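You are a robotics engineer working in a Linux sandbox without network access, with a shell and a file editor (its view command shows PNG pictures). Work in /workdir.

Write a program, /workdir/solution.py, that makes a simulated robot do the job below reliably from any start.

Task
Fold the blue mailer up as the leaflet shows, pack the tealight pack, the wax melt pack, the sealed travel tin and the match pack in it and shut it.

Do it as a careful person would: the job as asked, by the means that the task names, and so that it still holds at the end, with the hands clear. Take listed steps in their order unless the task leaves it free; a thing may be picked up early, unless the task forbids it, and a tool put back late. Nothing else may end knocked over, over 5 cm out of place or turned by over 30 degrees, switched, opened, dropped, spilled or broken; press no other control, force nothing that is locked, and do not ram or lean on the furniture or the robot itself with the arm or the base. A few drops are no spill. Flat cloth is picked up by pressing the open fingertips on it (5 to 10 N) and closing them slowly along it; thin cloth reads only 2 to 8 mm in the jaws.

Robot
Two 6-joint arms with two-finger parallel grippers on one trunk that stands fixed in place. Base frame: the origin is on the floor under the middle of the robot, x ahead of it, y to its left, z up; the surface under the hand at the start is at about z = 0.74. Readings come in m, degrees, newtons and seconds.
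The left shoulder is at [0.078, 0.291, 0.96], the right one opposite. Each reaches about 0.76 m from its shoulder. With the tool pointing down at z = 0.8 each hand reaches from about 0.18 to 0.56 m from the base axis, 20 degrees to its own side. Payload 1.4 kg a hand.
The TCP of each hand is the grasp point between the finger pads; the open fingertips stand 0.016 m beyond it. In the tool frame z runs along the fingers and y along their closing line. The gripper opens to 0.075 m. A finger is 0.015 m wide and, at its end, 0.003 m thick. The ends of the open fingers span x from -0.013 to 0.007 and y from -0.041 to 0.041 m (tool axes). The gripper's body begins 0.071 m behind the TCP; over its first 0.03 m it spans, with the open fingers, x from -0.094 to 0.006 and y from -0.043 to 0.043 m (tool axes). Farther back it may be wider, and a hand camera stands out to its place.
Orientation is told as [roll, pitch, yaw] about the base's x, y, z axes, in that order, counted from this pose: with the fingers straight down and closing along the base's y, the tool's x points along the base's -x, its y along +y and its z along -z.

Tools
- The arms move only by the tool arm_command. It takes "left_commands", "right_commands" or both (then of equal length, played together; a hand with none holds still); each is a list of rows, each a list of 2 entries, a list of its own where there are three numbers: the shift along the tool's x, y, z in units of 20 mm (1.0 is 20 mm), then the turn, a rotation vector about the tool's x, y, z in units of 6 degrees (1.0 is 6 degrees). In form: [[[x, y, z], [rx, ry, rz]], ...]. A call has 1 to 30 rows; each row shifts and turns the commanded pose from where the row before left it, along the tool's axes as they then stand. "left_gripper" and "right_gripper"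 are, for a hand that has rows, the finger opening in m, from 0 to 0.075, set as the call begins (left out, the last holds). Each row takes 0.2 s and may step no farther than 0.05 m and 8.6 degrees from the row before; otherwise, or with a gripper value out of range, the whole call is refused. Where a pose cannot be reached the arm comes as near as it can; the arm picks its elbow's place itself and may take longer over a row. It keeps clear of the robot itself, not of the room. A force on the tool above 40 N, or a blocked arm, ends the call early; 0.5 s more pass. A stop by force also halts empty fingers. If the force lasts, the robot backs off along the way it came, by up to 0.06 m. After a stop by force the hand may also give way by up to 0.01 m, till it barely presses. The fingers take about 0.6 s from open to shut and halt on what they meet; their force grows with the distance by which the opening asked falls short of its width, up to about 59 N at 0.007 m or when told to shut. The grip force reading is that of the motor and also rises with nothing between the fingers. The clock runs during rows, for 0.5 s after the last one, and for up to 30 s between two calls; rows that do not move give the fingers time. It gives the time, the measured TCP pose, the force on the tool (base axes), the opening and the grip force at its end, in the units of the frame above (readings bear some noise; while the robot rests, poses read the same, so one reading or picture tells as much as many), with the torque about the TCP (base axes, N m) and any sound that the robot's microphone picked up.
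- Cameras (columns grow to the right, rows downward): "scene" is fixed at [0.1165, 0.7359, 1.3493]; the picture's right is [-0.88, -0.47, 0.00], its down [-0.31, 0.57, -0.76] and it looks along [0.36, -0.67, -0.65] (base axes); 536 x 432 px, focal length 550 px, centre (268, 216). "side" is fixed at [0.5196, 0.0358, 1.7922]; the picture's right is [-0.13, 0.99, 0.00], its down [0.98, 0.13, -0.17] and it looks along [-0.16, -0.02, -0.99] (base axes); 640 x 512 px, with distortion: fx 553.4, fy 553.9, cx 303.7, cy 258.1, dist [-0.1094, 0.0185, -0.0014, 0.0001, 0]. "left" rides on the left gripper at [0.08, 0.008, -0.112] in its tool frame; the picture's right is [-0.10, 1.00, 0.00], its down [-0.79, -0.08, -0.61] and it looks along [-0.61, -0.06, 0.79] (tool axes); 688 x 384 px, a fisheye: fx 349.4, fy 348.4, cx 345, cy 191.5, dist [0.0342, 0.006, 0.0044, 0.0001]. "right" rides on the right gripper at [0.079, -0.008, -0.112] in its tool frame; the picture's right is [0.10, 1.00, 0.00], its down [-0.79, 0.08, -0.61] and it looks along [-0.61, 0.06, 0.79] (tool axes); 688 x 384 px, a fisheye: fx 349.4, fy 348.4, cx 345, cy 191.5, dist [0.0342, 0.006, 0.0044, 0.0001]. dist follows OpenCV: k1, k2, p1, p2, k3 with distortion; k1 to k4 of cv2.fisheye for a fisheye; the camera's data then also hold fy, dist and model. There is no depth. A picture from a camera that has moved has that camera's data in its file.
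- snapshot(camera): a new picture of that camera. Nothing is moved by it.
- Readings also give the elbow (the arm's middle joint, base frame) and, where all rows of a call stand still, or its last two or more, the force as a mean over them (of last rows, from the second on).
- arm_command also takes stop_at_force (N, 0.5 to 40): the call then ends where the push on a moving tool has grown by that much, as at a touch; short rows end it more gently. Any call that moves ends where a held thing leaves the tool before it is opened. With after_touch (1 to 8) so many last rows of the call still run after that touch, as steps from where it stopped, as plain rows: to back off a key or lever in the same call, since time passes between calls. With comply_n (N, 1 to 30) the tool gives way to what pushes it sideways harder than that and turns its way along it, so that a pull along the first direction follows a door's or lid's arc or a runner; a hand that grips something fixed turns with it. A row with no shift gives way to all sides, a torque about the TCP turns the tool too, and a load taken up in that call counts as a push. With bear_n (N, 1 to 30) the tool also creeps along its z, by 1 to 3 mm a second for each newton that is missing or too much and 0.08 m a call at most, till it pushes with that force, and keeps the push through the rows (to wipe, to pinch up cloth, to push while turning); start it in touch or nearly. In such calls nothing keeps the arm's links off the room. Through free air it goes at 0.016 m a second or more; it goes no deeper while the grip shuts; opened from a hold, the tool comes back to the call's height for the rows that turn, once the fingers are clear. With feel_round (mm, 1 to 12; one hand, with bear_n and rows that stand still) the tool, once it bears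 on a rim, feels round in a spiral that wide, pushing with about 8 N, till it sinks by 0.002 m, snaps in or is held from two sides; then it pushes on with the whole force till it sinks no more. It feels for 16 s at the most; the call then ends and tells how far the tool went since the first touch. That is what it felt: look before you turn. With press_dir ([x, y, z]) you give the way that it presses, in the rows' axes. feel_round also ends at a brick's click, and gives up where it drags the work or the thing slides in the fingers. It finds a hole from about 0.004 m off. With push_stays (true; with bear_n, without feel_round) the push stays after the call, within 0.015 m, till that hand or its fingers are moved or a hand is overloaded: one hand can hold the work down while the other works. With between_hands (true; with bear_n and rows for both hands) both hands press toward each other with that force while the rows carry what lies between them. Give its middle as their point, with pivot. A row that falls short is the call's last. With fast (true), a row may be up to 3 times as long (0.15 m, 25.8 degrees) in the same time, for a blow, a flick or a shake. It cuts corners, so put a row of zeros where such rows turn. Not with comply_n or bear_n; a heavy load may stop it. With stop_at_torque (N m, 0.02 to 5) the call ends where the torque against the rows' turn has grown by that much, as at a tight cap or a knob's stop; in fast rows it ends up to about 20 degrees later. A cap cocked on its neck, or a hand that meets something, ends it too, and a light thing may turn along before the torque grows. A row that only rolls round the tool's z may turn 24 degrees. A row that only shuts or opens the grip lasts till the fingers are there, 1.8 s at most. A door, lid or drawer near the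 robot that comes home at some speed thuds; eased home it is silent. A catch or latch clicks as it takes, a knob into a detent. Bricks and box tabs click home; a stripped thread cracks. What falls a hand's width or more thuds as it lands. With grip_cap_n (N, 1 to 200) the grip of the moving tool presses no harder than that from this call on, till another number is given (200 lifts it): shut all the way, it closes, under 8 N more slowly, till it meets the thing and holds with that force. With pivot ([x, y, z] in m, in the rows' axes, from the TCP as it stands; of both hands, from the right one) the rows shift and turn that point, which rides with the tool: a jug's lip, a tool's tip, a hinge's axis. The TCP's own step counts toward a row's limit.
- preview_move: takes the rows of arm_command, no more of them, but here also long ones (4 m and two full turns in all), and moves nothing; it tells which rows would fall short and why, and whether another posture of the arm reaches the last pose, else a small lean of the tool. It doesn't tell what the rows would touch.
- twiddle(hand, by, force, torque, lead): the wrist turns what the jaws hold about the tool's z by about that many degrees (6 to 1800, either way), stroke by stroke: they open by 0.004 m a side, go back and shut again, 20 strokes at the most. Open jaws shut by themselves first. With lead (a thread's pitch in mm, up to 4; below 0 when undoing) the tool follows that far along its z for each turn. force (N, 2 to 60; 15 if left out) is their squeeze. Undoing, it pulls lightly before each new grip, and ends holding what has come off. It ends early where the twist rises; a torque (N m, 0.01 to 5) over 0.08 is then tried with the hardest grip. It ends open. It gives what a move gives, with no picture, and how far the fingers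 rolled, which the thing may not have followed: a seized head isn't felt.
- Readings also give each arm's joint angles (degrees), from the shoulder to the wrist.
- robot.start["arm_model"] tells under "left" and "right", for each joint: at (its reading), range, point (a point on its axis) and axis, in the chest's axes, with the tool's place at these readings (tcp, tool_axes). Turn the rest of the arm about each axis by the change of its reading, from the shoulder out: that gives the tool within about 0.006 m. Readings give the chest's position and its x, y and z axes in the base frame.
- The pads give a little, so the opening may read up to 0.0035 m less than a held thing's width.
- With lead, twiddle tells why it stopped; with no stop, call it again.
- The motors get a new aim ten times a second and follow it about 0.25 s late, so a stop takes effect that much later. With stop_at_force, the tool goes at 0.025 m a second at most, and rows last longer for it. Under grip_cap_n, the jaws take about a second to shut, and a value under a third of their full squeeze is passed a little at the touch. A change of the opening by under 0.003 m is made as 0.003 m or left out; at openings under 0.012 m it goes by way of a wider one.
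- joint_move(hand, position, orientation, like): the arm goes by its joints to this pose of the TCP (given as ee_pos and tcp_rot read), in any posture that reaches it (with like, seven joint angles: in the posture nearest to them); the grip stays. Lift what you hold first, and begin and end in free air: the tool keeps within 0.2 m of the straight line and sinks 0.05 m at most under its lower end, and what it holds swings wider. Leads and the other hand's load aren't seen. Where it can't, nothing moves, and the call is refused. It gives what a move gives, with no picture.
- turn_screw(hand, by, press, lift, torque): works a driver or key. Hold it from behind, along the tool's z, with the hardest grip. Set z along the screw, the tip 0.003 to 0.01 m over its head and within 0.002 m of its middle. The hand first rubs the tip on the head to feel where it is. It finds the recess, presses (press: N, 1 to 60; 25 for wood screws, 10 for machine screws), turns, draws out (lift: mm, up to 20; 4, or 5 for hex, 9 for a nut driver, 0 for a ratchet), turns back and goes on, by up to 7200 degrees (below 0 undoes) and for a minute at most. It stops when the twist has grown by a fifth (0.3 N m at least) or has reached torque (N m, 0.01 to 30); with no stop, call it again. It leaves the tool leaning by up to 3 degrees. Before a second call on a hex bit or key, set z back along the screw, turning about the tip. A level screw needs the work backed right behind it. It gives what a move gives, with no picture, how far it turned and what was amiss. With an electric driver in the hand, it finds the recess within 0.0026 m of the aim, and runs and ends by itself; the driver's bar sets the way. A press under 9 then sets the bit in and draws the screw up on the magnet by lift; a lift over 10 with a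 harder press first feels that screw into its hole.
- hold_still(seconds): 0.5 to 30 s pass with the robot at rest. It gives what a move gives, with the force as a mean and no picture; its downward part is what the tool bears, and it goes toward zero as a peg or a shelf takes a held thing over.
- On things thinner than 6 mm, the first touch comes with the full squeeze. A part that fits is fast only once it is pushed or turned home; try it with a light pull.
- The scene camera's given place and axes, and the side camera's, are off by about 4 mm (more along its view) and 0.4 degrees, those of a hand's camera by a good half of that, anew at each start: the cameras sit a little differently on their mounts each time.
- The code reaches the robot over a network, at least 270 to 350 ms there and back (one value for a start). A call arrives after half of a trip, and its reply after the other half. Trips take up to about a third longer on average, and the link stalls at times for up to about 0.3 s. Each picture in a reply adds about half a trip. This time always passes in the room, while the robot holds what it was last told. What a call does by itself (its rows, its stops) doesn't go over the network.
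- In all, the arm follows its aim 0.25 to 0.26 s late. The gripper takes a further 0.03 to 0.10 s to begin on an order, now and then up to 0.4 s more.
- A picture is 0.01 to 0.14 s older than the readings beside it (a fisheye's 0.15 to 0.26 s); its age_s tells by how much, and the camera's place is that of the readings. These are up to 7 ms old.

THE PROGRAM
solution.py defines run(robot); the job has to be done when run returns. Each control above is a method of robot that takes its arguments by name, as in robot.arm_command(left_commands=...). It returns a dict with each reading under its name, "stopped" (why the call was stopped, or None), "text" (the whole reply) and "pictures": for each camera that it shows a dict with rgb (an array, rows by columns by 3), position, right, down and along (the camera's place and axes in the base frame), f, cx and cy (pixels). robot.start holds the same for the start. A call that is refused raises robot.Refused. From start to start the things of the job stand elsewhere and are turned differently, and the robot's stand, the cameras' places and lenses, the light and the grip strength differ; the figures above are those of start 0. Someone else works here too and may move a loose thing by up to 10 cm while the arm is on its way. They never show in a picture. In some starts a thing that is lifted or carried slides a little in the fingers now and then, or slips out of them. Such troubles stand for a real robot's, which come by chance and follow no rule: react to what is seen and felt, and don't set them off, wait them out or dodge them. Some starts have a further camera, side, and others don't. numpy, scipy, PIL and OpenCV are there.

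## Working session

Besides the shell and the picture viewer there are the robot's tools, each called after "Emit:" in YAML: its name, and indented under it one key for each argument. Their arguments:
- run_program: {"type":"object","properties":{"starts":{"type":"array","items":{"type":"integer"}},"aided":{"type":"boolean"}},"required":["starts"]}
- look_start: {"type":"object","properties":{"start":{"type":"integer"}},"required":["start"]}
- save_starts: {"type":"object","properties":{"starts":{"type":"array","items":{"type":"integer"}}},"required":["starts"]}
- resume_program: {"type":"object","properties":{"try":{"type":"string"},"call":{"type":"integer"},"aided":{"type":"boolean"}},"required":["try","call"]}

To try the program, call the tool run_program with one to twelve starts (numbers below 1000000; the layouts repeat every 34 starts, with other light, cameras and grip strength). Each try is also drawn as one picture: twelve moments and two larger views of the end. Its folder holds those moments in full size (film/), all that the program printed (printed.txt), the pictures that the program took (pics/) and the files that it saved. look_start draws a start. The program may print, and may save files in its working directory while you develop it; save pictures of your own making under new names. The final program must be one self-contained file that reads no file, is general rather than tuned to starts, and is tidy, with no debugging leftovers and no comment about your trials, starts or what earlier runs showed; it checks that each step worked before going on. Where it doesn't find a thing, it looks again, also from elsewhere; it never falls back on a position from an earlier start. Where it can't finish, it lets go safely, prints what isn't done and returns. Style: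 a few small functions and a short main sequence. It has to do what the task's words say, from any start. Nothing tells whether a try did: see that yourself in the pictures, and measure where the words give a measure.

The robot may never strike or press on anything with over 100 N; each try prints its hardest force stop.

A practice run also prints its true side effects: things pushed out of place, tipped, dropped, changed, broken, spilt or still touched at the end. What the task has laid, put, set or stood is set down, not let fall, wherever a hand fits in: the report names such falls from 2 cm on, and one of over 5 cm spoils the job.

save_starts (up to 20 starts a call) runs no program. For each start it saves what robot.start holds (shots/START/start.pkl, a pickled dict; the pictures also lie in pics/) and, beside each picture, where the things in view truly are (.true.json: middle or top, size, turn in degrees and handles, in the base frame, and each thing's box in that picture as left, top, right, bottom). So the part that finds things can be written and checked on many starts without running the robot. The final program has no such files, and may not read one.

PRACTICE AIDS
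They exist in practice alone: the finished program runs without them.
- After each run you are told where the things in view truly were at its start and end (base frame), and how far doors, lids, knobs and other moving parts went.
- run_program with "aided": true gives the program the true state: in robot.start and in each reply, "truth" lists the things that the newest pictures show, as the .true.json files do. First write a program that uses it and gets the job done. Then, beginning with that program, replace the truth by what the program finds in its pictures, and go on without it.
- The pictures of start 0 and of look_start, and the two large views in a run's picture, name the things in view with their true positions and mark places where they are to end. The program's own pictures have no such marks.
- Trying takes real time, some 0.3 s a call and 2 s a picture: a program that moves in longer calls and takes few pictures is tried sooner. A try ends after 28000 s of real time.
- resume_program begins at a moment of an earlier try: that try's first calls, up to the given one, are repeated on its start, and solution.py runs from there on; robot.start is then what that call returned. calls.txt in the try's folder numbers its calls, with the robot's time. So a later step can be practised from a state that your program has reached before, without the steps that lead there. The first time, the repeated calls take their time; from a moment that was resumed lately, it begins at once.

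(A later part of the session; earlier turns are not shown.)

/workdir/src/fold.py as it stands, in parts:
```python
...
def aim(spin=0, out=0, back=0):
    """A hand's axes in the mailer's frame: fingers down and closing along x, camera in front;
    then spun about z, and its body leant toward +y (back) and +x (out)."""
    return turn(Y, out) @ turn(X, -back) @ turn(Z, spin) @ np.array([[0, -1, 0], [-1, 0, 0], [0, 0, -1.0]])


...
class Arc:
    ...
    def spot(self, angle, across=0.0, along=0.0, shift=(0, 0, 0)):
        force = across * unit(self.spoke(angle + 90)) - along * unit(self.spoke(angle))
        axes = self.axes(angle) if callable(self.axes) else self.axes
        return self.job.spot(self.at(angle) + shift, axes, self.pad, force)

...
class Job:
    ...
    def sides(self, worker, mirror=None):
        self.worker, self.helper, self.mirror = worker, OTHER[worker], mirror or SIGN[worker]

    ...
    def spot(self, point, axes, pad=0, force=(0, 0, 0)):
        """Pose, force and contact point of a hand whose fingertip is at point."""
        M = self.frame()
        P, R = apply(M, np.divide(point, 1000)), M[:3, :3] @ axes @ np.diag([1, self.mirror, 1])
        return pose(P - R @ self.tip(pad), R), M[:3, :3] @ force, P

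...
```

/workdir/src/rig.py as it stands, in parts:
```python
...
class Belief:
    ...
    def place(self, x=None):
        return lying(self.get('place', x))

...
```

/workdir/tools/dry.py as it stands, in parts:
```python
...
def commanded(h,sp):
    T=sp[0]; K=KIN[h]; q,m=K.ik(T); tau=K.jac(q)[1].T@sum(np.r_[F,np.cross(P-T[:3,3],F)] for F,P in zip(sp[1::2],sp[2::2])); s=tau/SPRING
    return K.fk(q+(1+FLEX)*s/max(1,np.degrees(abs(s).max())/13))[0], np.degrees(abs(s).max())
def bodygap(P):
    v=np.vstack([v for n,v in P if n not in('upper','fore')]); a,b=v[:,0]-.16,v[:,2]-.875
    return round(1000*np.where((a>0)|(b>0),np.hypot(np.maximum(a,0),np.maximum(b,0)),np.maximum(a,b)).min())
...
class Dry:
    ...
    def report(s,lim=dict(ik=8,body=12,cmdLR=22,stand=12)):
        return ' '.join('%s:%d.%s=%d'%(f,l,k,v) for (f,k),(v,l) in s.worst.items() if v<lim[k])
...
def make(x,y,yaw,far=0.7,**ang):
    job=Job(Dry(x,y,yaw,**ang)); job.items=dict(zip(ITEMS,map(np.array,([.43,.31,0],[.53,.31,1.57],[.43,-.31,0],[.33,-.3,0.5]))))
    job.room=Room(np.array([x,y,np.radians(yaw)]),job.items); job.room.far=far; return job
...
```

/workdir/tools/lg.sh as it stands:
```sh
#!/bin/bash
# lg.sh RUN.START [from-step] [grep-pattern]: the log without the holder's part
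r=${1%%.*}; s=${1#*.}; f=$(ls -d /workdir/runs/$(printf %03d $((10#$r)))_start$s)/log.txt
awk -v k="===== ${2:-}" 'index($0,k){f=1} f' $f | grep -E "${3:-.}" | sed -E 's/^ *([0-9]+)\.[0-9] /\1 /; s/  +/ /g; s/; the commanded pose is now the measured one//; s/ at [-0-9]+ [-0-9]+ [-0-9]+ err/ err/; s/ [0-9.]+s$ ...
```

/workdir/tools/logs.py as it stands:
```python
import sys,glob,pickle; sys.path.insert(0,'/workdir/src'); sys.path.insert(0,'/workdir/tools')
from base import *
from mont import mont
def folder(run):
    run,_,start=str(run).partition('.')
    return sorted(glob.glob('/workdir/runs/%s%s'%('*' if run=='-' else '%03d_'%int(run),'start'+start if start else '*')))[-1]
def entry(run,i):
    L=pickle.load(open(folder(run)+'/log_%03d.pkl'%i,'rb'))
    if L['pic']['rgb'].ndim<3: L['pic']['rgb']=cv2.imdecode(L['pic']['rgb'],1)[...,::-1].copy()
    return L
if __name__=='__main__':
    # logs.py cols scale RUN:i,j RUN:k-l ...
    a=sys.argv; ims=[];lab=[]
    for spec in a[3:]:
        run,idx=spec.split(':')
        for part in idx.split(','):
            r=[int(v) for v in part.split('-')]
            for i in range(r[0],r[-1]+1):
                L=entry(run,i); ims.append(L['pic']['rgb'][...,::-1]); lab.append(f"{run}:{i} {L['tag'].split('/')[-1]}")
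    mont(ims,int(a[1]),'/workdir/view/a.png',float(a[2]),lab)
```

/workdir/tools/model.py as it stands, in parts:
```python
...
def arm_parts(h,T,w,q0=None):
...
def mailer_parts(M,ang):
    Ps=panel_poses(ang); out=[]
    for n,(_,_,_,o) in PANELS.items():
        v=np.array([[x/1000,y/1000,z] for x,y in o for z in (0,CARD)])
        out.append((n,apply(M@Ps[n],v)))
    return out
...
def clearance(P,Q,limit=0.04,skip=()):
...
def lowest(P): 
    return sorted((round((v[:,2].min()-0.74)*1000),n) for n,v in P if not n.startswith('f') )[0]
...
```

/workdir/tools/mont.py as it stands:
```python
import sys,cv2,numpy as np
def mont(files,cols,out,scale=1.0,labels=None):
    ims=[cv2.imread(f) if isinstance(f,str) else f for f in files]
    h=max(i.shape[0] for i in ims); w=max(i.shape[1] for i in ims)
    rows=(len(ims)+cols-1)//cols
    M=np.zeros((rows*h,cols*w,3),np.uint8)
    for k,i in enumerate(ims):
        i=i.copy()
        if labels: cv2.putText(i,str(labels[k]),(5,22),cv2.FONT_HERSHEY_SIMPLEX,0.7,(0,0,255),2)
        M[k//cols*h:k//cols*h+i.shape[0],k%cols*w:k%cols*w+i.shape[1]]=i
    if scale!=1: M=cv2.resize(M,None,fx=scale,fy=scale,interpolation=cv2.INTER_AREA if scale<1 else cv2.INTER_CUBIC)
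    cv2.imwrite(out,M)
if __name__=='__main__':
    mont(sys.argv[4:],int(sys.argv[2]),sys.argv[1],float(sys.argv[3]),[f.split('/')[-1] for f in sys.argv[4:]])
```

```bash
cd /workdir
for s in 26 16 24; do echo "--- $s"; W=150 tools/lg.sh 059.$s raise_back 'push_back|felt back|LOOK|!!|PEEK' | sed -n 1,32p | grep -v hold; done
```

```text
--- 26
155 c89 #37 LOOK crack_lid n565 ag1.00 err -3 -4 -0 lid=7(6)
166 c95 push_back_wall | L -1 -12 4 e -1 -2 -0 F 0.5 1.3 -8.1 w0.0 | R -2 271 28 e -2 6 -5 F 0.7 -0.6 0.3 w0.0
173 c96 push_back_wall | L -2 -12 3 e -2 -2 -1 F 0.6 1.7 -10.3 w0.0 | R 6 67 71 e 6 -3 25 F 0.9 -5.1 -4.2 w0.0
174 c97 sweep | L -2 -12 3 e -2 -2 -1 F 0.7 1.9 -10.8 w0.0 | R 8 69 72 e 8 15 24 F 1.9 -10.5 -7.5 w0.0
174 c97 felt back 100>86.1 T9.4
176 c98 sweep | L -1 -13 4 e -1 -3 -0 F 1.0 4.5 -17.5 w0.0 | R 9 33 89 e 9 -12 43 F 0.5 -10.8 -9.6 w0.0
176 c98 felt back 111>110.3 T13.1
176 c99 !! sweep the left wrist leant on something, up to 11 N
178 c99 sweep | L -0 -13 4 e -0 -3 -0 F 1.2 5.2 -19.4 w0.0 | R 11 24 91 e 11 -7 52 F 1.6 -15.3 -18.0 w0.0
178 c99 felt back 131>115.5 T20.8
178 c100 !! sweep the left wrist leant on something, up to 21 N
180 c100 sweep | L 0 -14 4 e 0 -4 0 F 1.3 7.3 -25.2 w0.0 | R 13 24 91 e 13 -4 54 F 1.7 -22.3 -23.6 w0.0
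180 c100 felt back 135>115.2 T29.3
180 c101 !! sweep stopped in row 4 (right hand): the force on the tool passed its limit at 40 N (the readings are from after the stop) the left wrist 
181 c104 #43 PEEK failed err 10 -37 1 back=115(72) lid=7(67)
--- 16
170 c99 #39 LOOK crack_lid n576 ag1.00 err -4 0 0 lid=9(9)
182 c105 push_back_wall | L 0 -9 5 e 0 1 1 F 0.1 0.2 -6.9 w0.0 | R -3 268 29 e -3 3 -4 F 0.0 0.3 1.1 w0.0
188 c106 push_back_wall | L -0 -9 5 e -0 1 1 F 0.2 0.6 -9.3 w0.0 | R 2 68 61 e 2 -2 14 F 0.1 -4.7 -2.6 w0.0
190 c107 sweep | L -1 -8 5 e -1 2 1 F 0.3 1.0 -9.6 w0.0 | R 2 49 61 e 2 -5 13 F -0.1 -3.4 -2.7 w0.0
190 c107 felt back 100>103.6 T3.8
192 c108 sweep | L -1 -8 5 e -1 2 1 F 0.4 1.2 -10.1 w0.0 | R 2 32 55 e 2 -6 11 F -0.3 -2.7 -3.6 w0.0
192 c108 felt back 120>120.8 T4.0
193 c109 sweep | L -1 -8 5 e -1 2 1 F 0.3 1.0 -9.7 w0.0 | R 2 23 49 e 2 -5 12 F -0.0 -3.5 -5.2 w0.0
193 c109 felt back 135>131.2 T5.9
194 c110 sweep | L -1 -8 5 e -1 2 1 F 0.4 1.6 -11.2 w0.0 | R 2 21 47 e 2 -7 10 F -0.3 -3.6 -5.4 w0.0
194 c110 felt back 135>133.8 T6.2
196 c111 sweep | L -1 -8 5 e -1 2 1 F 0.4 1.2 -10.6 w0.0 | R 3 18 43 e 3 -2 16 F 0.2 -6.4 -10.4 w0.0
196 c111 felt back 150>138.5 T11.8
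197 c112 sweep | L -1 -8 5 e -1 2 1 F 0.5 2.3 -13.3 w0.0 | R 3 17 42 e 3 -3 14 F 0.2 -8.5 -13.7 w0.0
197 c112 felt back 150>140.2 T15.8
198 c113 sweep | L -0 -8 5 e -0 2 1 F 0.5 3.2 -15.4 w0.0 | R 4 15 40 e 4 -5 12 F 0.1 -9.7 -15.9 w0.0
198 c113 felt back 150>142.6 T18.3
199 c114 sweep | L -1 -9 5 e -1 1 1 F 0.7 4.2 -17.0 w0.0 | R 4 14 38 e 4 -6 10 F -0.0 -10.6 -17.2 w0.0
199 c114 felt back 150>144.5 T20.0
201 c115 sweep | L -1 -9 5 e -1 1 1 F 0.7 4.7 -18.1 w0.0 | R 4 13 36 e 4 -7 9 F -0.2 -10.5 -17.5 w0.0
201 c115 felt back 150>147.1 T20.3
202 c116 sweep | L -1 -9 5 e -1 1 1 F 0.7 4.8 -18.2 w0.0 | R 4 12 36 e 4 -8 8 F -0.2 -10.5 -17.4 w0.0
202 c116 felt back 150>147.7 T20.3
203 c117 sweep | L -1 -9 5 e -1 1 1 F 0.7 4.8 -18.2 w0.0 | R 4 11 35 e 4 -9 7 F -0.3 -10.0 -16.9 w0.0
203 c117 felt back 150>149.0 T19.6
214 c119 push_back_wall | L -1 -9 5 e -1 1 1 F 0.4 -0.9 -6.9 w0.0 | R -3 197 67 e -3 -3 -3 F -0.4 2.3 1.8 w0.0
216 c120 let_go | L -4 -10 32 e -4 -0 -2 F -0.0 -2.2 1.5 w0.0
218 c121 push_back_wall | L 27 -192 70 e -3 -2 -0 F -0.1 0.1 -0.0 w0.0
--- 24
173 c94 #37 LOOK crack_lid n581 ag1.00 err -6 -0 0 lid=9(9)
185 c100 push_back_wall | L -1 269 28 e -1 4 -5 F 0.2 -0.1 0.6 w0.0 | R 0 -11 4 e 0 -1 0 F 0.2 1.2 -7.2 w0.0
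191 c101 push_back_wall | L 6 71 60 e 6 1 13 F 0.1 -5.2 -2.4 w0.0 | R -1 -10 4 e -1 0 0 F 0.4 2.3 -9.4 w0.0
193 c102 sweep | L 6 51 61 e 6 -3 13 F -0.7 -3.6 -2.7 w0.0 | R -1 -10 4 e -1 0 0 F 0.4 2.3 -9.7 w0.0
193 c102 felt back 100>101.2 T3.9
195 c103 sweep | L 6 35 57 e 6 -3 13 F -0.6 -3.4 -4.5 w0.0 | R -1 -10 4 e -1 0 0 F 0.4 2.6 -10.2 w0.0
195 c103 felt back 120>117.4 T4.9
195 c104 !! sweep the right forearm leant on something, up to 4 N
196 c104 sweep | L 6 23 50 e 6 -5 13 F -0.7 -3.4 -5.5 w0.0 | R -1 -9 4 e -1 1 0 F 0.5 2.8 -10.5 w0.0
196 c104 felt back 135>130.5 T6.0
197 c105 sweep | L 5 21 48 e 5 -7 12 F -0.6 -3.5 -5.6 w0.0 | R -1 -10 4 e -1 0 0 F 0.5 3.2 -11.3 w0.0
197 c105 felt back 135>133.1 T6.3
198 c106 sweep | L 6 21 48 e 6 -7 11 F -0.6 -3.7 -5.7 w0.0 | R -1 -10 4 e -1 0 0 F 0.5 3.3 -11.5 w0.0
198 c106 felt back 135>133.1 T6.5
199 c107 sweep | L 6 20 48 e 6 -8 11 F -0.7 -3.7 -5.7 w0.0 | R -1 -10 4 e -1 0 0 F 0.5 3.3 -11.6 w0.0
199 c107 felt back 135>133.5 T6.4
200 c108 sweep | L 6 21 48 e 6 -7 11 F -0.7 -3.7 -5.6 w0.0 | R -1 -10 4 e -1 -0 0 F 0.5 3.4 -11.8 w0.0
200 c108 felt back 135>133.5 T6.4
202 c109 sweep | L 6 21 48 e 6 -8 11 F -0.7 -3.6 -5.6 w0.0 | R -1 -10 4 e -1 0 0 F 0.5 3.2 -11.6 w0.0
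202 c109 felt back 135>133.6 T6.4
203 c110 sweep | L 6 17 44 e 6 -3 17 F -0.1 -5.5 -9.7 w0.0 | R -1 -9 4 e -1 1 0 F 0.5 2.8 -10.6 w0.0
203 c110 felt back 150>138.1 T10.7
205 c111 sweep | L 7 16 42 e 7 -4 15 F -0.3 -7.0 -12.0 w0.0 | R -1 -10 4 e -1 0 0 F 0.5 3.7 -12.6 w0.0
205 c111 felt back 150>140.1 T13.5
206 c112 sweep | L 7 15 41 e 7 -5 13 F -0.4 -8.0 -13.8 w0.0 | R -1 -10 4 e -1 0 0 F 0.6 4.6 -14.3 w0.0
206 c112 felt back 150>141.6 T15.6
207 c113 sweep | L 7 14 39 e 7 -6 11 F -0.5 -8.5 -14.6 w0.0 | R -1 -10 4 e -1 0 0 F 0.6 5.2 -15.4 w0.0
207 c113 felt back 150>144.1 T16.7
```

```bash
cd /workdir; for s in 16 18 24 7 10; do echo "--- $s"; W=170 tools/lg.sh 059.$s raise_back 'LOOK push_back|slip_under|LOOK hold|LOOK raise_front|PEEK' | grep -A9 'LOOK push_back' | cut -c1-150; done
```

```text
--- 16
--- 18
--- 24
--- 7
--- 10
```

```bash
cd /workdir; cat tools/dry.py; cat /tmp/d1.py /tmp/d2.py; sed -n 1,60p tools/model.py
```

```text
"""Dry run of the steps with ideal arms: prints clearances per move.  usage: from dry import *; job=make(x,y,yaw,**angles); step(job)"""
import sys; sys.path.insert(0,'/workdir/tools')
from model import *
import inspect, fold, items, pack
from lid import *
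SHOW=[]
def commanded(h,sp):
    T=sp[0]; K=KIN[h]; q,m=K.ik(T); tau=K.jac(q)[1].T@sum(np.r_[F,np.cross(P-T[:3,3],F)] for F,P in zip(sp[1::2],sp[2::2])); s=tau/SPRING
    return K.fk(q+(1+FLEX)*s/max(1,np.degrees(abs(s).max())/13))[0], np.degrees(abs(s).max())
def bodygap(P):
    v=np.vstack([v for n,v in P if n not in('upper','fore')]); a,b=v[:,0]-.16,v[:,2]-.875
    return round(1000*np.where((a>0)|(b>0),np.hypot(np.maximum(a,0),np.maximum(b,0)),np.maximum(a,b)).min())
def stand(x,y,a): return ('stand',apply(lying([x,y,np.radians(a)]),np.array([[h*.5+d,w,h*.866] for h in (0,.3) for w in (-.207,.207) for d in (0,.01)])))
STANDS=[stand(.591,.103,12),stand(.591,-.103,-12),stand(.6,-.055,-10),stand(.6,.055,10)]
class DryHand:
    def __init__(s,h,T): s.h=h; s.kin=KIN[h]; s.sp=(T,np.zeros(3),T[:3,3]); s.w=75; s.name=NAME[h]; s.item=0
    def true(s): return s.sp[0]
    def push(s): return s.sp[1]
    def opening(s): return max(s.w,s.item)
    reaches=Hand.reaches
class Dry:
    def __init__(s,x,y,yaw,**ang):
        s.belief=Belief(); s.belief.reset('place',[x,y,np.radians(yaw)],0.001); s.on=True; s.quiet=False; s.worst={}; s.n=0; s.draw=set(); s.views=((0,35),(90,5),(0,89)); s.clicks=0; s.fixed=[]
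        for k,v in ang.items(): s.belief.reset(k,v,1)
        s.hands={h:DryHand(h,PARK[h]) for h in 'LR'}
    def mailer(s): return mailer_parts(s.belief.place(),s.belief.angles())
    def move(s,grip=None,**o):
        paths={h:o[h] if isinstance(o[h],list) else [o[h]] for h in 'LR' if h in o}
        paths={h:[a if isinstance(a,tuple) else (a,np.zeros(3),a[:3,3]) for a in p] for h,p in paths.items()}
        for h,w in (grip or {}).items(): s.hands[h].w=w
        s.n+=1; worst={}
        fr=[f for f in inspect.stack()[1:] if f.function not in('work','help','hold','let_go','sweep','pinch','bear','heel','go')][0]
        if fr.function=='latch_side': s.clicks+=0.6
        def note(k,v,tag=''):
            if k not in worst or v<worst[k][0]: worst[k]=(v,tag)
        for i in range(max([len(p) for p in paths.values()]+[0])):
            A={h:s.hands[h].sp for h in 'LR'}; B={h:paths[h][min(i,len(paths[h])-1)] if h in paths else A[h] for h in 'LR'}
            g=[apart(A[h][0],B[h][0]) for h in 'LR']; k=int(max(1,*[np.ceil(max(d/0.03,a/20)) for d,a in g]))
            for j in range(k):
                t=(j+1)/k
                for h in 'LR': s.hands[h].sp=(blend(A[h][0],B[h][0],t),A[h][1]*(1-t)+B[h][1]*t,A[h][2]*(1-t)+B[h][2]*t,*B[h][3:])
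                if not s.on: continue
                G=s.mailer(); P={};C={}
                for h in 'LR':
                    H=s.hands[h]; w=H.opening()/1000; P[h],q,m=arm_parts(h,H.sp[0],w); C[h]=P[h]
                    if np.abs(H.sp[1]).max()>0:
                        c,sprung=commanded(h,H.sp); C[h],q,m2=arm_parts(h,c,w); m=min(m,m2); note(h+' spring',-round(sprung))
                    if h in paths:
                        note(h+' ik',round(m),'@%d'%i); note(h+' body',bodygap(C[h])); note(h+' low',*lowest(P[h]))
                        for d,a,b in clearance(P[h],STANDS,0.03)[:1]: note(h+' stand',d,a+'@%d'%i)
                    for d,a,b in ([] if s.quiet else clearance(P[h],G,0.012)):
                        if h in paths: note(h+' '+b+(':f' if a[:2] in('f+','f-') else ':'+a),d,'@%d'%i)
                for nm,Q in (('LR',P),('cmdLR',C)):
                    for d,a,b in clearance(Q["L"],Q["R"],0.05)[:1]: note(nm,d,a+'/'+b+'@%d'%i)
        lim={'ik':15,'body':30,'low':28,'spring':-9}
        o=' '.join('%s=%s%s'%(k,v,t and '('+t+')') for k,(v,t) in sorted(worst.items()) if v<lim.get(k[2:],99))
        if s.quiet:
            for k,(v,t) in worst.items():
                k=k.split()[-1]
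                if k in('ik','body','cmdLR','stand') and v<s.worst.get((fr.function,k),(99,))[0]: s.worst[fr.function,k]=(v,fr.lineno)
        elif s.on: print('%2d %s:%d'%(s.n,fr.function,fr.lineno),o)
        if s.n in s.draw: s.show()
        if -s.n in s.draw: s.show(True)
    def report(s,lim=dict(ik=8,body=12,cmdLR=22,stand=12)):
        return ' '.join('%s:%d.%s=%d'%(f,l,k,v) for (f,k),(v,l) in s.worst.items() if v<lim[k])
    def send(s,paths,grip=None,**o):
        for h,w in (grip or {}).items(): s.hands[h].w=w
    def view(s,c): return None
    def pause(s,t): pass
    def show(s,cmd=False):
        G=[(s.mailer(),(230,150,70))]+[(arm_parts(h,commanded(h,s.hands[h].sp)[0] if cmd else s.hands[h].sp[0],s.hands[h].opening()/1000)[0],c) for h,c in (('L',(90,200,90)),('R',(90,90,230)))]
        SHOW.extend(render(G,v,s.belief.place()[:3,3]+[0,0,0.1],1100) for v in s.views)
def _look(job,*a,**k):
    if job.angle('lid')==7: job.expect(lid=9)
Job.look=_look
items.note_items=lambda job,views,names,*a:list(names)
def _holds(job,name): job.rig.hands[SIDE[name]].item=ITEMS[name][1]; return True
def _in(job,name): job.rig.hands[SIDE[name]].item=0; return True
items.holds=pack.holds=_holds; pack.in_mailer=_in
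def make(x,y,yaw,far=0.7,**ang):
    job=Job(Dry(x,y,yaw,**ang)); job.items=dict(zip(ITEMS,map(np.array,([.43,.31,0],[.53,.31,1.57],[.43,-.31,0],[.33,-.3,0.5]))))
    job.room=Room(np.array([x,y,np.radians(yaw)]),job.items); job.room.far=far; return job
def out(cols=3,sc=0.8):
    if SHOW: mont(SHOW,cols,'/workdir/view/a.png',sc)
import sys; sys.path.insert(0,'/workdir/tools')
from dry import *
for x,y,yaw in eval(sys.argv[1]):
    job=make(x,y,yaw,far=x+0.219); job.rig.quiet=True
    for step in (raise_back,raise_front,face_robot): step(job)
    print(x,y,yaw,job.rig.report(),flush=True)
import sys; sys.path.insert(0,'/workdir/tools')
from dry import *
for x,y,yaw in eval(sys.argv[1]):
    job=make(x,y,yaw,front=82,back=82,lid=-10); job.rig.quiet=True
    for step in (fold_ears,fold_sides,pack_items,fold_flaps,shut_lid): step(job)
    print(x,y,yaw,job.rig.report(),flush=True)
import sys; sys.path.insert(0,'/workdir/tools'); sys.path.insert(0,'/workdir/src')
from kins import *
from blank import *
from scipy.spatial import ConvexHull, cKDTree
def boxv(x,y,z): return np.array([[a,b,c] for a in x for b in y for c in z],float)
def cyl(a,b,r,n=10):
    a,b=np.array(a,float),np.array(b,float); d=unit(b-a); u=unit(np.cross(d,[.3,.5,.8])); v=np.cross(d,u)
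    return np.array([p+r*(np.cos(t)*u+np.sin(t)*v) for p in (a,b) for t in np.arange(n)*2*np.pi/n])
SECT=[(16,-6,2.5),(-10,-31,7.5),(-30,-50,15),(-50,-70,26),(-58,-78,29),(-72,-80,29)]
def hand_parts(w,h='L'):
    w=w*1000; P=[]
    for s in (-1,1):
        for (z0,x0,t0),(z1,x1,t1) in zip(SECT,SECT[1:]):
            P.append(('f%+d'%s,np.vstack([boxv((x0,7),(s*w/2,s*(w/2+t0)),(z0,)),boxv((x1,7),(s*w/2,s*(w/2+t1)),(z1,))])))
    P.append(('rail',boxv((-94,7),(-45,45),(-100,-71))))
    P.append(('motor',cyl((-44,0,-100),(-44,0,-170),30)))
    y=8 if h=='L' else -8
    P.append(('rod',cyl((-15,0,-128),(85,y,-121),5,6)))
    P.append(('cam',boxv((-12,12),(-12,12),(-12,12))@turn([0,1,0],37).T+[87,y,-121]))
    return [(n,v/1000) for n,v in P]
def arm_parts(h,T,w,q0=None):
    K=KIN[h]; q,m=K.ik(T,q0); F,pts,ax=K.fk(q)
    P=[(n,apply(T,v)) for n,v in hand_parts(w,h)]
    wc=apply(T,[-0.044,0,-0.166])
    P.append(('j6',cyl(wc-0.03*unit(pts[4]-wc),pts[4]+0.04*unit(pts[4]-wc),0.033)))
    P.append(('j5',cyl(pts[3]-0.038*ax[3],pts[3]+0.038*ax[3],0.035)))
    P.append(('j56',cyl(pts[3],pts[4],0.033)))
    P.append(('fore',cyl(pts[2],pts[3],0.038)))
    P.append(('upper',cyl(pts[1],pts[2],0.042)))
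    return P,q,m
def mailer_parts(M,ang):
    Ps=panel_poses(ang); out=[]
    for n,(_,_,_,o) in PANELS.items():
        v=np.array([[x/1000,y/1000,z] for x,y in o for z in (0,CARD)])
        out.append((n,apply(M@Ps[n],v)))
    return out
def gjk(A,B):
    # distance between convex hulls (Gilbert's algorithm with small QP)
    from scipy.optimize import nnls
    S=[A[0]-B[0]]; v=S[0]
    for _ in range(30):
        p=A[np.argmin(A@v)]-B[np.argmax(B@v)]
        if v@v-v@p<1e-9+1e-3*(v@v): break
        S.append(p); W=np.array(S)
        l,_=nnls(np.vstack([W.T*100,np.ones(len(W))*10]),[0,0,0,10]); l/=l.sum()
        v=l@W; S=[s for s,k in zip(S,l) if k>1e-9]
        if v@v<1e-10: return 0.0
    return float(np.linalg.norm(v))
def clearance(P,Q,limit=0.04,skip=()):
    out={}
    for n,a in P:
        lo,hi=a.min(0),a.max(0)
        for m,b in Q:
            if (n,m) in skip: continue
            if np.linalg.norm(np.maximum(0,np.maximum(lo-b.max(0),b.min(0)-hi)))>limit: continue
            d=gjk(a,b)
            if d<limit: out[n,m]=min(out.get((n,m),1),d)
    return sorted((round(d*1000),k[0],k[1]) for k,d in out.items())
def lowest(P): 
    return sorted((round((v[:,2].min()-0.74)*1000),n) for n,v in P if not n.startswith('f') )[0]
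```

```bash
cd /workdir; for s in 16 18 24 7 10; do echo "--- $s"; grep -E 'LOOK|slip_under|PEEK' runs/059_start$s/log.txt | grep -B1 -A6 -m1 'slip_under' | sed -E 's/^ *([0-9]+)\.[0-9] //; s/  +/ /g; s/raise_front\///' | cut -c1-160 | sed -n '1p;3,4p;7,8p'; done
```

```text
--- 16
c124 #45 LOOK raise_back/push_back_wall n485 ag0.98 at 342 62 188 err -3 -0 0 back=87(90) lid=-16(-21) bearL=-19(-34) bearR=-12(-34) 0.7s
c126 slip_under_front | R 1 211 123 e 1 -3 4 F 1.0 -1.2 -1.5 w45.4
c127 slip_under_front | L 68 -105 5 e 0 -1 2 F -0.1 0.8 -0.9 w0.0
c133 #48 LOOK hold n513 ag0.99 at 347 46 186 err -3 -0 0 bearR=-12(-26) 0.7s
c144 #51 LOOK raise_front n561 ag0.99 at 347 46 186 err -3 -0 0 bearL=-25(-26) bearR=-12(-26) 0.7s
--- 18
c121 #42 LOOK raise_back/push_back_wall n511 ag0.92 at 319 -61 -8 err -7 -1 -0 back=87(88) lid=-15(-18) bearL=-13(-28) bearR=-20(-28) 0.7s
c123 slip_under_front | L 1 212 121 e 1 -2 1 F -0.8 -0.1 0.9 w44.7
c124 slip_under_front | R 68 -106 3 e 0 -2 0 F -0.2 0.7 -0.6 w0.0
c130 #45 LOOK hold n433 ag0.93 at 322 -51 -7 err -7 -2 1 back=84(84) bearL=-13(-22) 0.7s
c141 #48 LOOK raise_front n456 ag0.93 at 322 -51 -8 err -7 -2 0 bearL=-14(-22) 0.6s
--- 24
c127 #43 LOOK raise_back/push_back_wall n552 ag0.99 at 392 -57 353 err -5 -1 0 back=88(89) lid=-12(-13) bearL=-24(-28) bearR=-24(-28) 0.6s
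c129 slip_under_front | L 2 205 134 e 2 -0 3 F 0.6 -0.4 -0.9 w44.8
c130 slip_under_front | R 69 -107 5 e 1 -3 2 F -0.3 1.0 -0.6 w0.0
c136 #46 LOOK hold n414 ag1.00 at 392 -50 354 err -6 -2 1 TILT5 front=21(0) bearL=-24(-22) 0.7s
c152 #49 LOOK raise_front n331 ag0.97 at 394 -49 354 err -5 -1 -0 front=87(84) back=84(87) fearL=-7(-8) fearR=-8(-8) 0.6s
--- 7
c113 #44 LOOK raise_back/push_back_wall n603 ag0.99 at 394 63 189 err -8 5 -0 back=87(86) lid=-7(-7) bearL=-16(-16) bearR=-15(-16) 0.8s
c115 slip_under_front | R -1 203 140 e -1 1 4 F 3.2 -2.1 -3.5 w45.2
c116 slip_under_front | L 70 -103 3 e 2 1 0 F -0.7 -0.9 0.2 w0.0
c122 #47 LOOK hold n325 ag1.00 at 395 60 188 err -7 6 -0 TILT6 front=19(0) back=79(84) bearR=-15(-13) 0.8s
c139 #50 LOOK raise_front n336 ag0.98 at 395 59 188 err -8 6 -0 front=87(84) back=79(83) fearL=-9(-8) fearR=-9(-8) 0.6s
--- 10
c118 #46 LOOK raise_back/push_back_wall n427 ag0.99 at 389 62 189 err -9 -2 1 back=89(88) lid=-4(-3) bearL=-21(-20) bearR=-13(-20) 0.8s
c120 slip_under_front | R 2 190 146 e 2 -0 -1 F -1.5 0.7 1.6 w44.9
c121 slip_under_front | L 69 -106 4 e 1 -2 1 F -0.1 0.4 -0.8 w0.0
c127 #49 LOOK hold n453 ag0.99 at 390 56 189 err -9 -1 1 TILT4 front=16(0) back=82(84) lid=-6(-2) bearR=-14(-15) 0.7s
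c143 #52 LOOK raise_front n363 ag0.90 at 391 55 189 err -9 -1 1 front=87(84) lid=-6(-2) fearL=-8(-8) fearR=-8(-8) 0.6s
```

```bash
cd /workdir; cat > /tmp/h1.py <<'E'
import sys; sys.path.insert(0,'/workdir/tools')
from dry import *
for x,y,yaw in ((0.34,0.06,-172),(0.39,0.06,-172),(0.32,-0.06,-8),(0.39,-0.06,-8)):
  job=make(x,y,yaw); job.sides(*(('L', 1) if np.cos(np.radians(yaw)) > 0 else ('R', -1)))
  for py,lean in ((-10,-38),(-10,-50),(-22,-45),(-22,-52),(-22,-57),(-30,-52),(-92,-40)):
    T,F,P=job.spot((0,py,4),aim(-90,-5,lean),force=-8*Z)
    parts,q,m=arm_parts(job.helper,T,0.0)
    for lid in range(5,-50,-1):
        G=[p for p in mailer_parts(job.belief.place(),dict(back=149,lid=lid)) if p[0] in('lid','tuck','wingL','wingR')]
        c=clearance(parts,G,0.003)
        if not c: break
        last=c[0]
    print(x,yaw,py,lean,'lid free at',lid,last,'ik',round(m),'low',lowest(parts),'spring',round(commanded(job.helper,(T,F,P))[1]),'body',bodygap(parts))
E
python3 /tmp/h1.py
```

```text
0.34 -172 -10 -38 lid free at -37 (3, 'rail', 'wingL') ik 43 low (44, 'rail') spring 5 body 55
0.34 -172 -10 -50 lid free at -24 (3, 'rail', 'wingL') ik 39 low (24, 'rail') spring 6 body 55
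0.34 -172 -22 -45 lid free at -23 (3, 'rail', 'lid') ik 40 low (33, 'rail') spring 5 body 53
0.34 -172 -22 -52 lid free at -16 (2, 'rail', 'lid') ik 38 low (21, 'rail') spring 6 body 53
0.34 -172 -22 -57 lid free at -12 (3, 'rail', 'wingL') ik 38 low (13, 'rail') spring 6 body 54
0.34 -172 -30 -52 lid free at -13 (2, 'rail', 'wingL') ik 38 low (21, 'rail') spring 6 body 52
0.34 -172 -92 -40 lid free at -5 (2, 'rail', 'tuck') ik 38 low (41, 'rail') spring 5 body 44
0.39 -172 -10 -38 lid free at -37 (3, 'rail', 'wingL') ik 56 low (44, 'rail') spring 5 body 105
0.39 -172 -10 -50 lid free at -24 (3, 'rail', 'wingL') ik 45 low (24, 'rail') spring 6 body 105
0.39 -172 -22 -45 lid free at -23 (3, 'rail', 'lid') ik 49 low (33, 'rail') spring 5 body 103
0.39 -172 -22 -52 lid free at -16 (2, 'rail', 'lid') ik 42 low (21, 'rail') spring 6 body 103
0.39 -172 -22 -57 lid free at -12 (3, 'rail', 'wingL') ik 37 low (13, 'rail') spring 6 body 104
0.39 -172 -30 -52 lid free at -13 (2, 'rail', 'wingL') ik 41 low (21, 'rail') spring 6 body 102
0.39 -172 -92 -40 lid free at -5 (2, 'rail', 'tuck') ik 50 low (41, 'rail') spring 5 body 94
0.32 -8 -10 -38 lid free at -37 (3, 'rail', 'wingR') ik 38 low (44, 'rail') spring 5 body 35
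0.32 -8 -10 -50 lid free at -24 (3, 'rail', 'wingR') ik 34 low (24, 'rail') spring 6 body 35
0.32 -8 -22 -45 lid free at -23 (3, 'rail', 'lid') ik 35 low (33, 'rail') spring 5 body 33
0.32 -8 -22 -52 lid free at -16 (2, 'rail', 'lid') ik 33 low (21, 'rail') spring 6 body 33
0.32 -8 -22 -57 lid free at -12 (3, 'rail', 'wingR') ik 33 low (13, 'rail') spring 6 body 34
0.32 -8 -30 -52 lid free at -13 (2, 'rail', 'wingR') ik 33 low (21, 'rail') spring 6 body 32
0.32 -8 -92 -40 lid free at -5 (2, 'rail', 'tuck') ik 33 low (41, 'rail') spring 5 body 24
0.39 -8 -10 -38 lid free at -37 (3, 'rail', 'wingR') ik 56 low (44, 'rail') spring 5 body 105
0.39 -8 -10 -50 lid free at -24 (3, 'rail', 'wingR') ik 45 low (24, 'rail') spring 6 body 105
0.39 -8 -22 -45 lid free at -23 (3, 'rail', 'lid') ik 49 low (33, 'rail') spring 5 body 103
0.39 -8 -22 -52 lid free at -16 (2, 'rail', 'lid') ik 42 low (21, 'rail') spring 6 body 103
0.39 -8 -22 -57 lid free at -12 (3, 'rail', 'wingR') ik 37 low (13, 'rail') spring 6 body 104
0.39 -8 -30 -52 lid free at -13 (2, 'rail', 'wingR') ik 41 low (21, 'rail') spring 6 body 102
0.39 -8 -92 -40 lid free at -5 (2, 'rail', 'tuck') ik 50 low (41, 'rail') spring 5 body 94
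```

```bash
cd /workdir; W=210 tools/lg.sh 059.24 fold_flaps 'LOOK|shut_lid|PEEK|!!' ; echo; W=200 tools/lg.sh 058.3 shut_lid
```

```text
743 c394 #118 LOOK clamp_lid n430 ag0.94 err -4 -1 -0
754 c401 #121 LOOK swing n279 ag0.98 err -4 -1 -0 lid=-2(-1)
778 c419 #124 LOOK release n269 ag0.98 err -4 -1 -0 tuck=57(60)
783 c423 #127 LOOK swing n325 ag0.99 err -4 -1 -0
819 c451 #130 LOOK release n288 ag0.98 err -5 -2 -0 wingR=92(93)
836 c461 #133 LOOK swing n351 ag0.96 err -5 -1 -1
858 c476 #136 LOOK release n419 ag0.95 err -4 -1 0 wingL=92(93)
868 c479 ===== shut_lid
871 c480 shut_lid | L -4 56 229 e -1 -1 2 F 0.2 0.0 -0.5 w44.8
871 c483 #139 LOOK shut_lid n241 ag0.88 err 8 -2 0 lid=-1(-9)
878 c484 shut_lid | L 0 27 152 e 4 6 -3 F -0.0 1.7 -4.4 w44.8
880 c485 shut_lid | L 1 17 134 e 4 16 -0 F -0.2 -0.4 -3.5 w45.1
882 c486 shut_lid | L 1 0 122 e 4 17 7 F -1.5 -0.7 -4.6 w45.4
884 c487 shut_lid | L 1 -11 110 e 4 15 11 F -1.9 0.2 -5.4 w45.1
885 c488 shut_lid | L -0 -18 99 e 3 13 12 F -2.4 0.9 -6.1 w45.1
887 c489 shut_lid | L -0 -22 91 e 3 12 16 F -4.0 3.7 -9.0 w45.4
889 c490 shut_lid | L -2 -8 112 e 1 37 23 F -3.2 -3.2 -7.8 w64.0
894 c491 shut_lid | L -5 -8 102 e -2 42 38 F -6.5 -2.0 -21.6 w63.7
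900 c492 shut_lid | L -0 -38 180 e 3 1 -3 F -0.5 0.1 0.6 w63.0
904 c497 #143 LOOK shut_lid n437 ag0.93 err -4 -0 -0
904 c500 #146 PEEK end err -4 -0 -0 front=93(?) back=90(?) lid=86(?) tuck=84(?) outerL=89(90) topL=80(80) innerL=99(?) fearL=90(?) bearL=90(?) wingL=90(93) outerR=90(90) topR=80(80) innerR=99(99) fearR=90(?) be

814 c491 ===== shut_lid
816 c492 shut_lid | L -1 55 236 e 2 3 9 F 2.0 -2.7 -1.3 w44.6
816 c495 #48 LOOK shut_lid n259 ag0.83 err -6 5 -1
823 c496 shut_lid | L 4 20 153 e 7 -1 -2 F -0.3 2.5 -5.2 w45.0
825 c497 shut_lid | L 4 -7 128 e 7 -7 -7 F 0.2 2.0 -3.5 w45.0
827 c498 shut_lid | L 2 -21 114 e 5 -4 -1 F -0.5 1.4 -4.4 w45.1
829 c499 shut_lid | L 1 -29 98 e 4 -3 -1 F -0.2 1.4 -4.1 w45.1
830 c500 shut_lid | L 1 -34 84 e 4 -4 -3 F 0.1 1.5 -3.9 w45.1
830 c501 !! shut_lid stopped in row 3 (left hand): the held thing left the tool
834 c502 shut_lid | L -3 -40 75 e 0 -5 -0 F -1.9 3.5 -5.7 w45.0
836 c503 shut_lid | L 1 -44 84 e 5 2 -5 F -0.1 -1.3 -1.4 w64.2
841 c504 shut_lid | L 2 -49 61 e 5 2 -3 F -0.6 -1.6 -11.0 w64.0
847 c505 shut_lid | L -1 -40 173 e 3 -1 -10 F 0.6 -0.6 2.6 w64.0
850 c506 fly | L 335 -167 177 e -2 -1 2 F -0.1 0.0 -1.6 w64.0 | R -329 -162 175 e -6 5 0 F 0.3 -0.4 -0.4 w36.0
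850 c510 #52 LOOK shut_lid n595 ag0.97 err -7 5 0 lid=86(91) tuck=90(88)
850 c513 #55 PEEK end err -7 5 0 front=92(89) back=90(91) lid=86(91) tuck=90(88) outerL=90(90) topL=80(80) innerL=99(99) fearL=90(?) bearL=90(?) wingL=90(?) outerR=89(90) topR=79(80) innerR=99(99) fea
855 c514 fly | L 338 -163 177 e -2 -2 2 F -0.1 0.2 -1.6 w64.0 | R -325 -169 176 e -6 5 2 F 0.2 -0.5 -1.2 w36.0
```

```bash
cd /workdir; cat > /tmp/d5.py <<'E'
import sys; sys.path.insert(0,'/workdir/tools')
from dry import *
S=dict(front=90,back=88,lid=-8,**{k+s:v for s in 'LR' for k,v in dict(outer=90,top=80,inner=99,fear=90,bear=90).items()})
for x,y,yaw in eval(sys.argv[1]):
    job=make(x,y,yaw,**S); job.rig.quiet=True
    for step in (pack_items,fold_flaps,shut_lid): step(job)
    print(x,y,yaw,job.rig.report(),flush=True)
E
time python3 /tmp/d5.py "[(0.36,0,-90),(0.38,0,-90),(0.40,0,-90),(0.42,0,-90),(0.39,0.02,-83),(0.39,-0.02,-97),(0.39,-0.02,-83),(0.39,0.02,-97)]"
```

```text
0.36 0 -90 pick:76.stand=0 pack_item:39.stand=7
0.38 0 -90 pick:76.stand=0 pack_item:39.stand=7
0.4 0 -90 pick:76.stand=0 pack_item:39.stand=7
0.42 0 -90 pick:76.stand=0 pack_item:39.stand=7
0.39 0.02 -83 pick:76.stand=0 pack_item:39.stand=7
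0.39 -0.02 -97 pick:76.stand=0 pack_item:39.stand=7
0.39 -0.02 -83 pick:76.stand=0 pack_item:39.stand=7 swing:20.ik=-4 release:28.ik=0
0.39 0.02 -97 pick:76.stand=0 pack_item:39.stand=7 clamp_lid:9.ik=4 swing:20.ik=-5 release:28.ik=0 take_tuck:57.ik=4
real	0m55.419s
user	0m53.254s
sys	0m0.197s
```

```bash
cd /workdir; grep -E 'LOOK|PEEK' runs/059_start24/log.txt | tail -5 | cut -c1-130; grep -A7 'LOOK.*release' runs/059_start24/log.txt | tail -7 | cut -c1-190; cat > /tmp/d6.py <<'E'
import sys; sys.path.insert(0,'/workdir/tools')
from dry import *
S=dict(front=90,back=88,lid=-8,**{k+s:v for s in 'LR' for k,v in dict(outer=90,top=80,inner=99,fear=90,bear=90).items()})
for x,y,yaw in eval(sys.argv[1]):
    job=make(x,y,yaw,**S); job.rig.quiet=True
    for step in (fold_flaps,shut_lid): step(job)
    print(x,y,yaw,job.rig.report(dict(ik=16,body=20,cmdLR=22,stand=12)),flush=True)
E
python3 /tmp/d6.py "[(x,0,a) for x in (0.33,0.36,0.39,0.42) for a in (-90,-84)]+[(0.37,0.03,-90),(0.37,-0.03,-90)]"
```

```text
 836.0 c461 #133 LOOK fold_wing/swing n351 ag0.96 at 411 -1 269 err -5 -1 -1 0.5s
 858.1 c476 #136 LOOK fold_wing/release n419 ag0.95 at 409 0 270 err -4 -1 0 wingL=92(93) 0.6s
 871.1 c483 #139 LOOK shut_lid n241 ag0.88 at 421 -1 270 err 8 -2 0 lid=-1(-9) 1.8s
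 904.0 c497 #143 LOOK shut_lid n437 ag0.93 at 371 1 272 err -4 -0 -0 1.0s
 904.0 c500 #146 PEEK end at 371 1 272 err -4 -0 -0 front=93(?) back=90(?) lid=86(?) tuck=84(?) outerL=89(90) topL=80(80) innerL=9
 862.8 c477   fold_flaps  | R 10 47 184 e -2 -3 -0 F 3.3 3.9 -2.8 w1.9
 864.6 c478   fold_flaps  | R 11 48 185 e -2 -3 0 F 3.2 3.9 -2.6 w35.8
 868.4 c479   fold_flaps  | R -200 -45 169 e -0 -5 -1 F -0.2 -0.5 0.9 w35.8
 868.4 c479 ===== shut_lid
 871.1 c480   shut_lid  | L -4 56 229 e -1 -1 2 F 0.2 0.0 -0.5 w44.8
 871.1 c483 #139 LOOK shut_lid n241 ag0.88 at 421 -1 270 err 8 -2 0 lid=-1(-9) 1.8s
 878.3 c484   shut_lid  | L 0 27 152 e 4 6 -3 F -0.0 1.7 -4.4 w44.8
0.33 0 -90 take_tuck:53.ik=6
0.33 0 -84 swing:20.ik=7 release:28.ik=8 take_tuck:53.ik=8
0.36 0 -90 take_tuck:53.ik=10
0.36 0 -84 swing:20.ik=7 release:28.ik=9 take_tuck:53.ik=13
0.39 0 -90 take_tuck:53.ik=15
0.39 0 -84 swing:20.ik=7 release:28.ik=9
0.42 0 -90 shut_lid:85.ik=15
0.42 0 -84 swing:22.ik=-99 release:28.ik=9 swing:20.stand=0
0.37 0.03 -90 clamp_lid:9.ik=14 swing:20.ik=7 release:28.ik=9 take_tuck:53.ik=14
0.37 -0.03 -90 swing:20.ik=7 release:28.ik=9 take_tuck:53.ik=10
```

```bash
cd /workdir; python3 tools/logs.py 3 0.75 059.24:137-139 059.24:141-143; ls runs/059_start24/film | head -20
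```

```text
00_0s.png
01_68s.png
02_122s.png
03_227s.png
04_362s.png
05_445s.png
06_506s.png
07_646s.png
08_744s.png
09_838s.png
10_873s.png
11_911s.png
```

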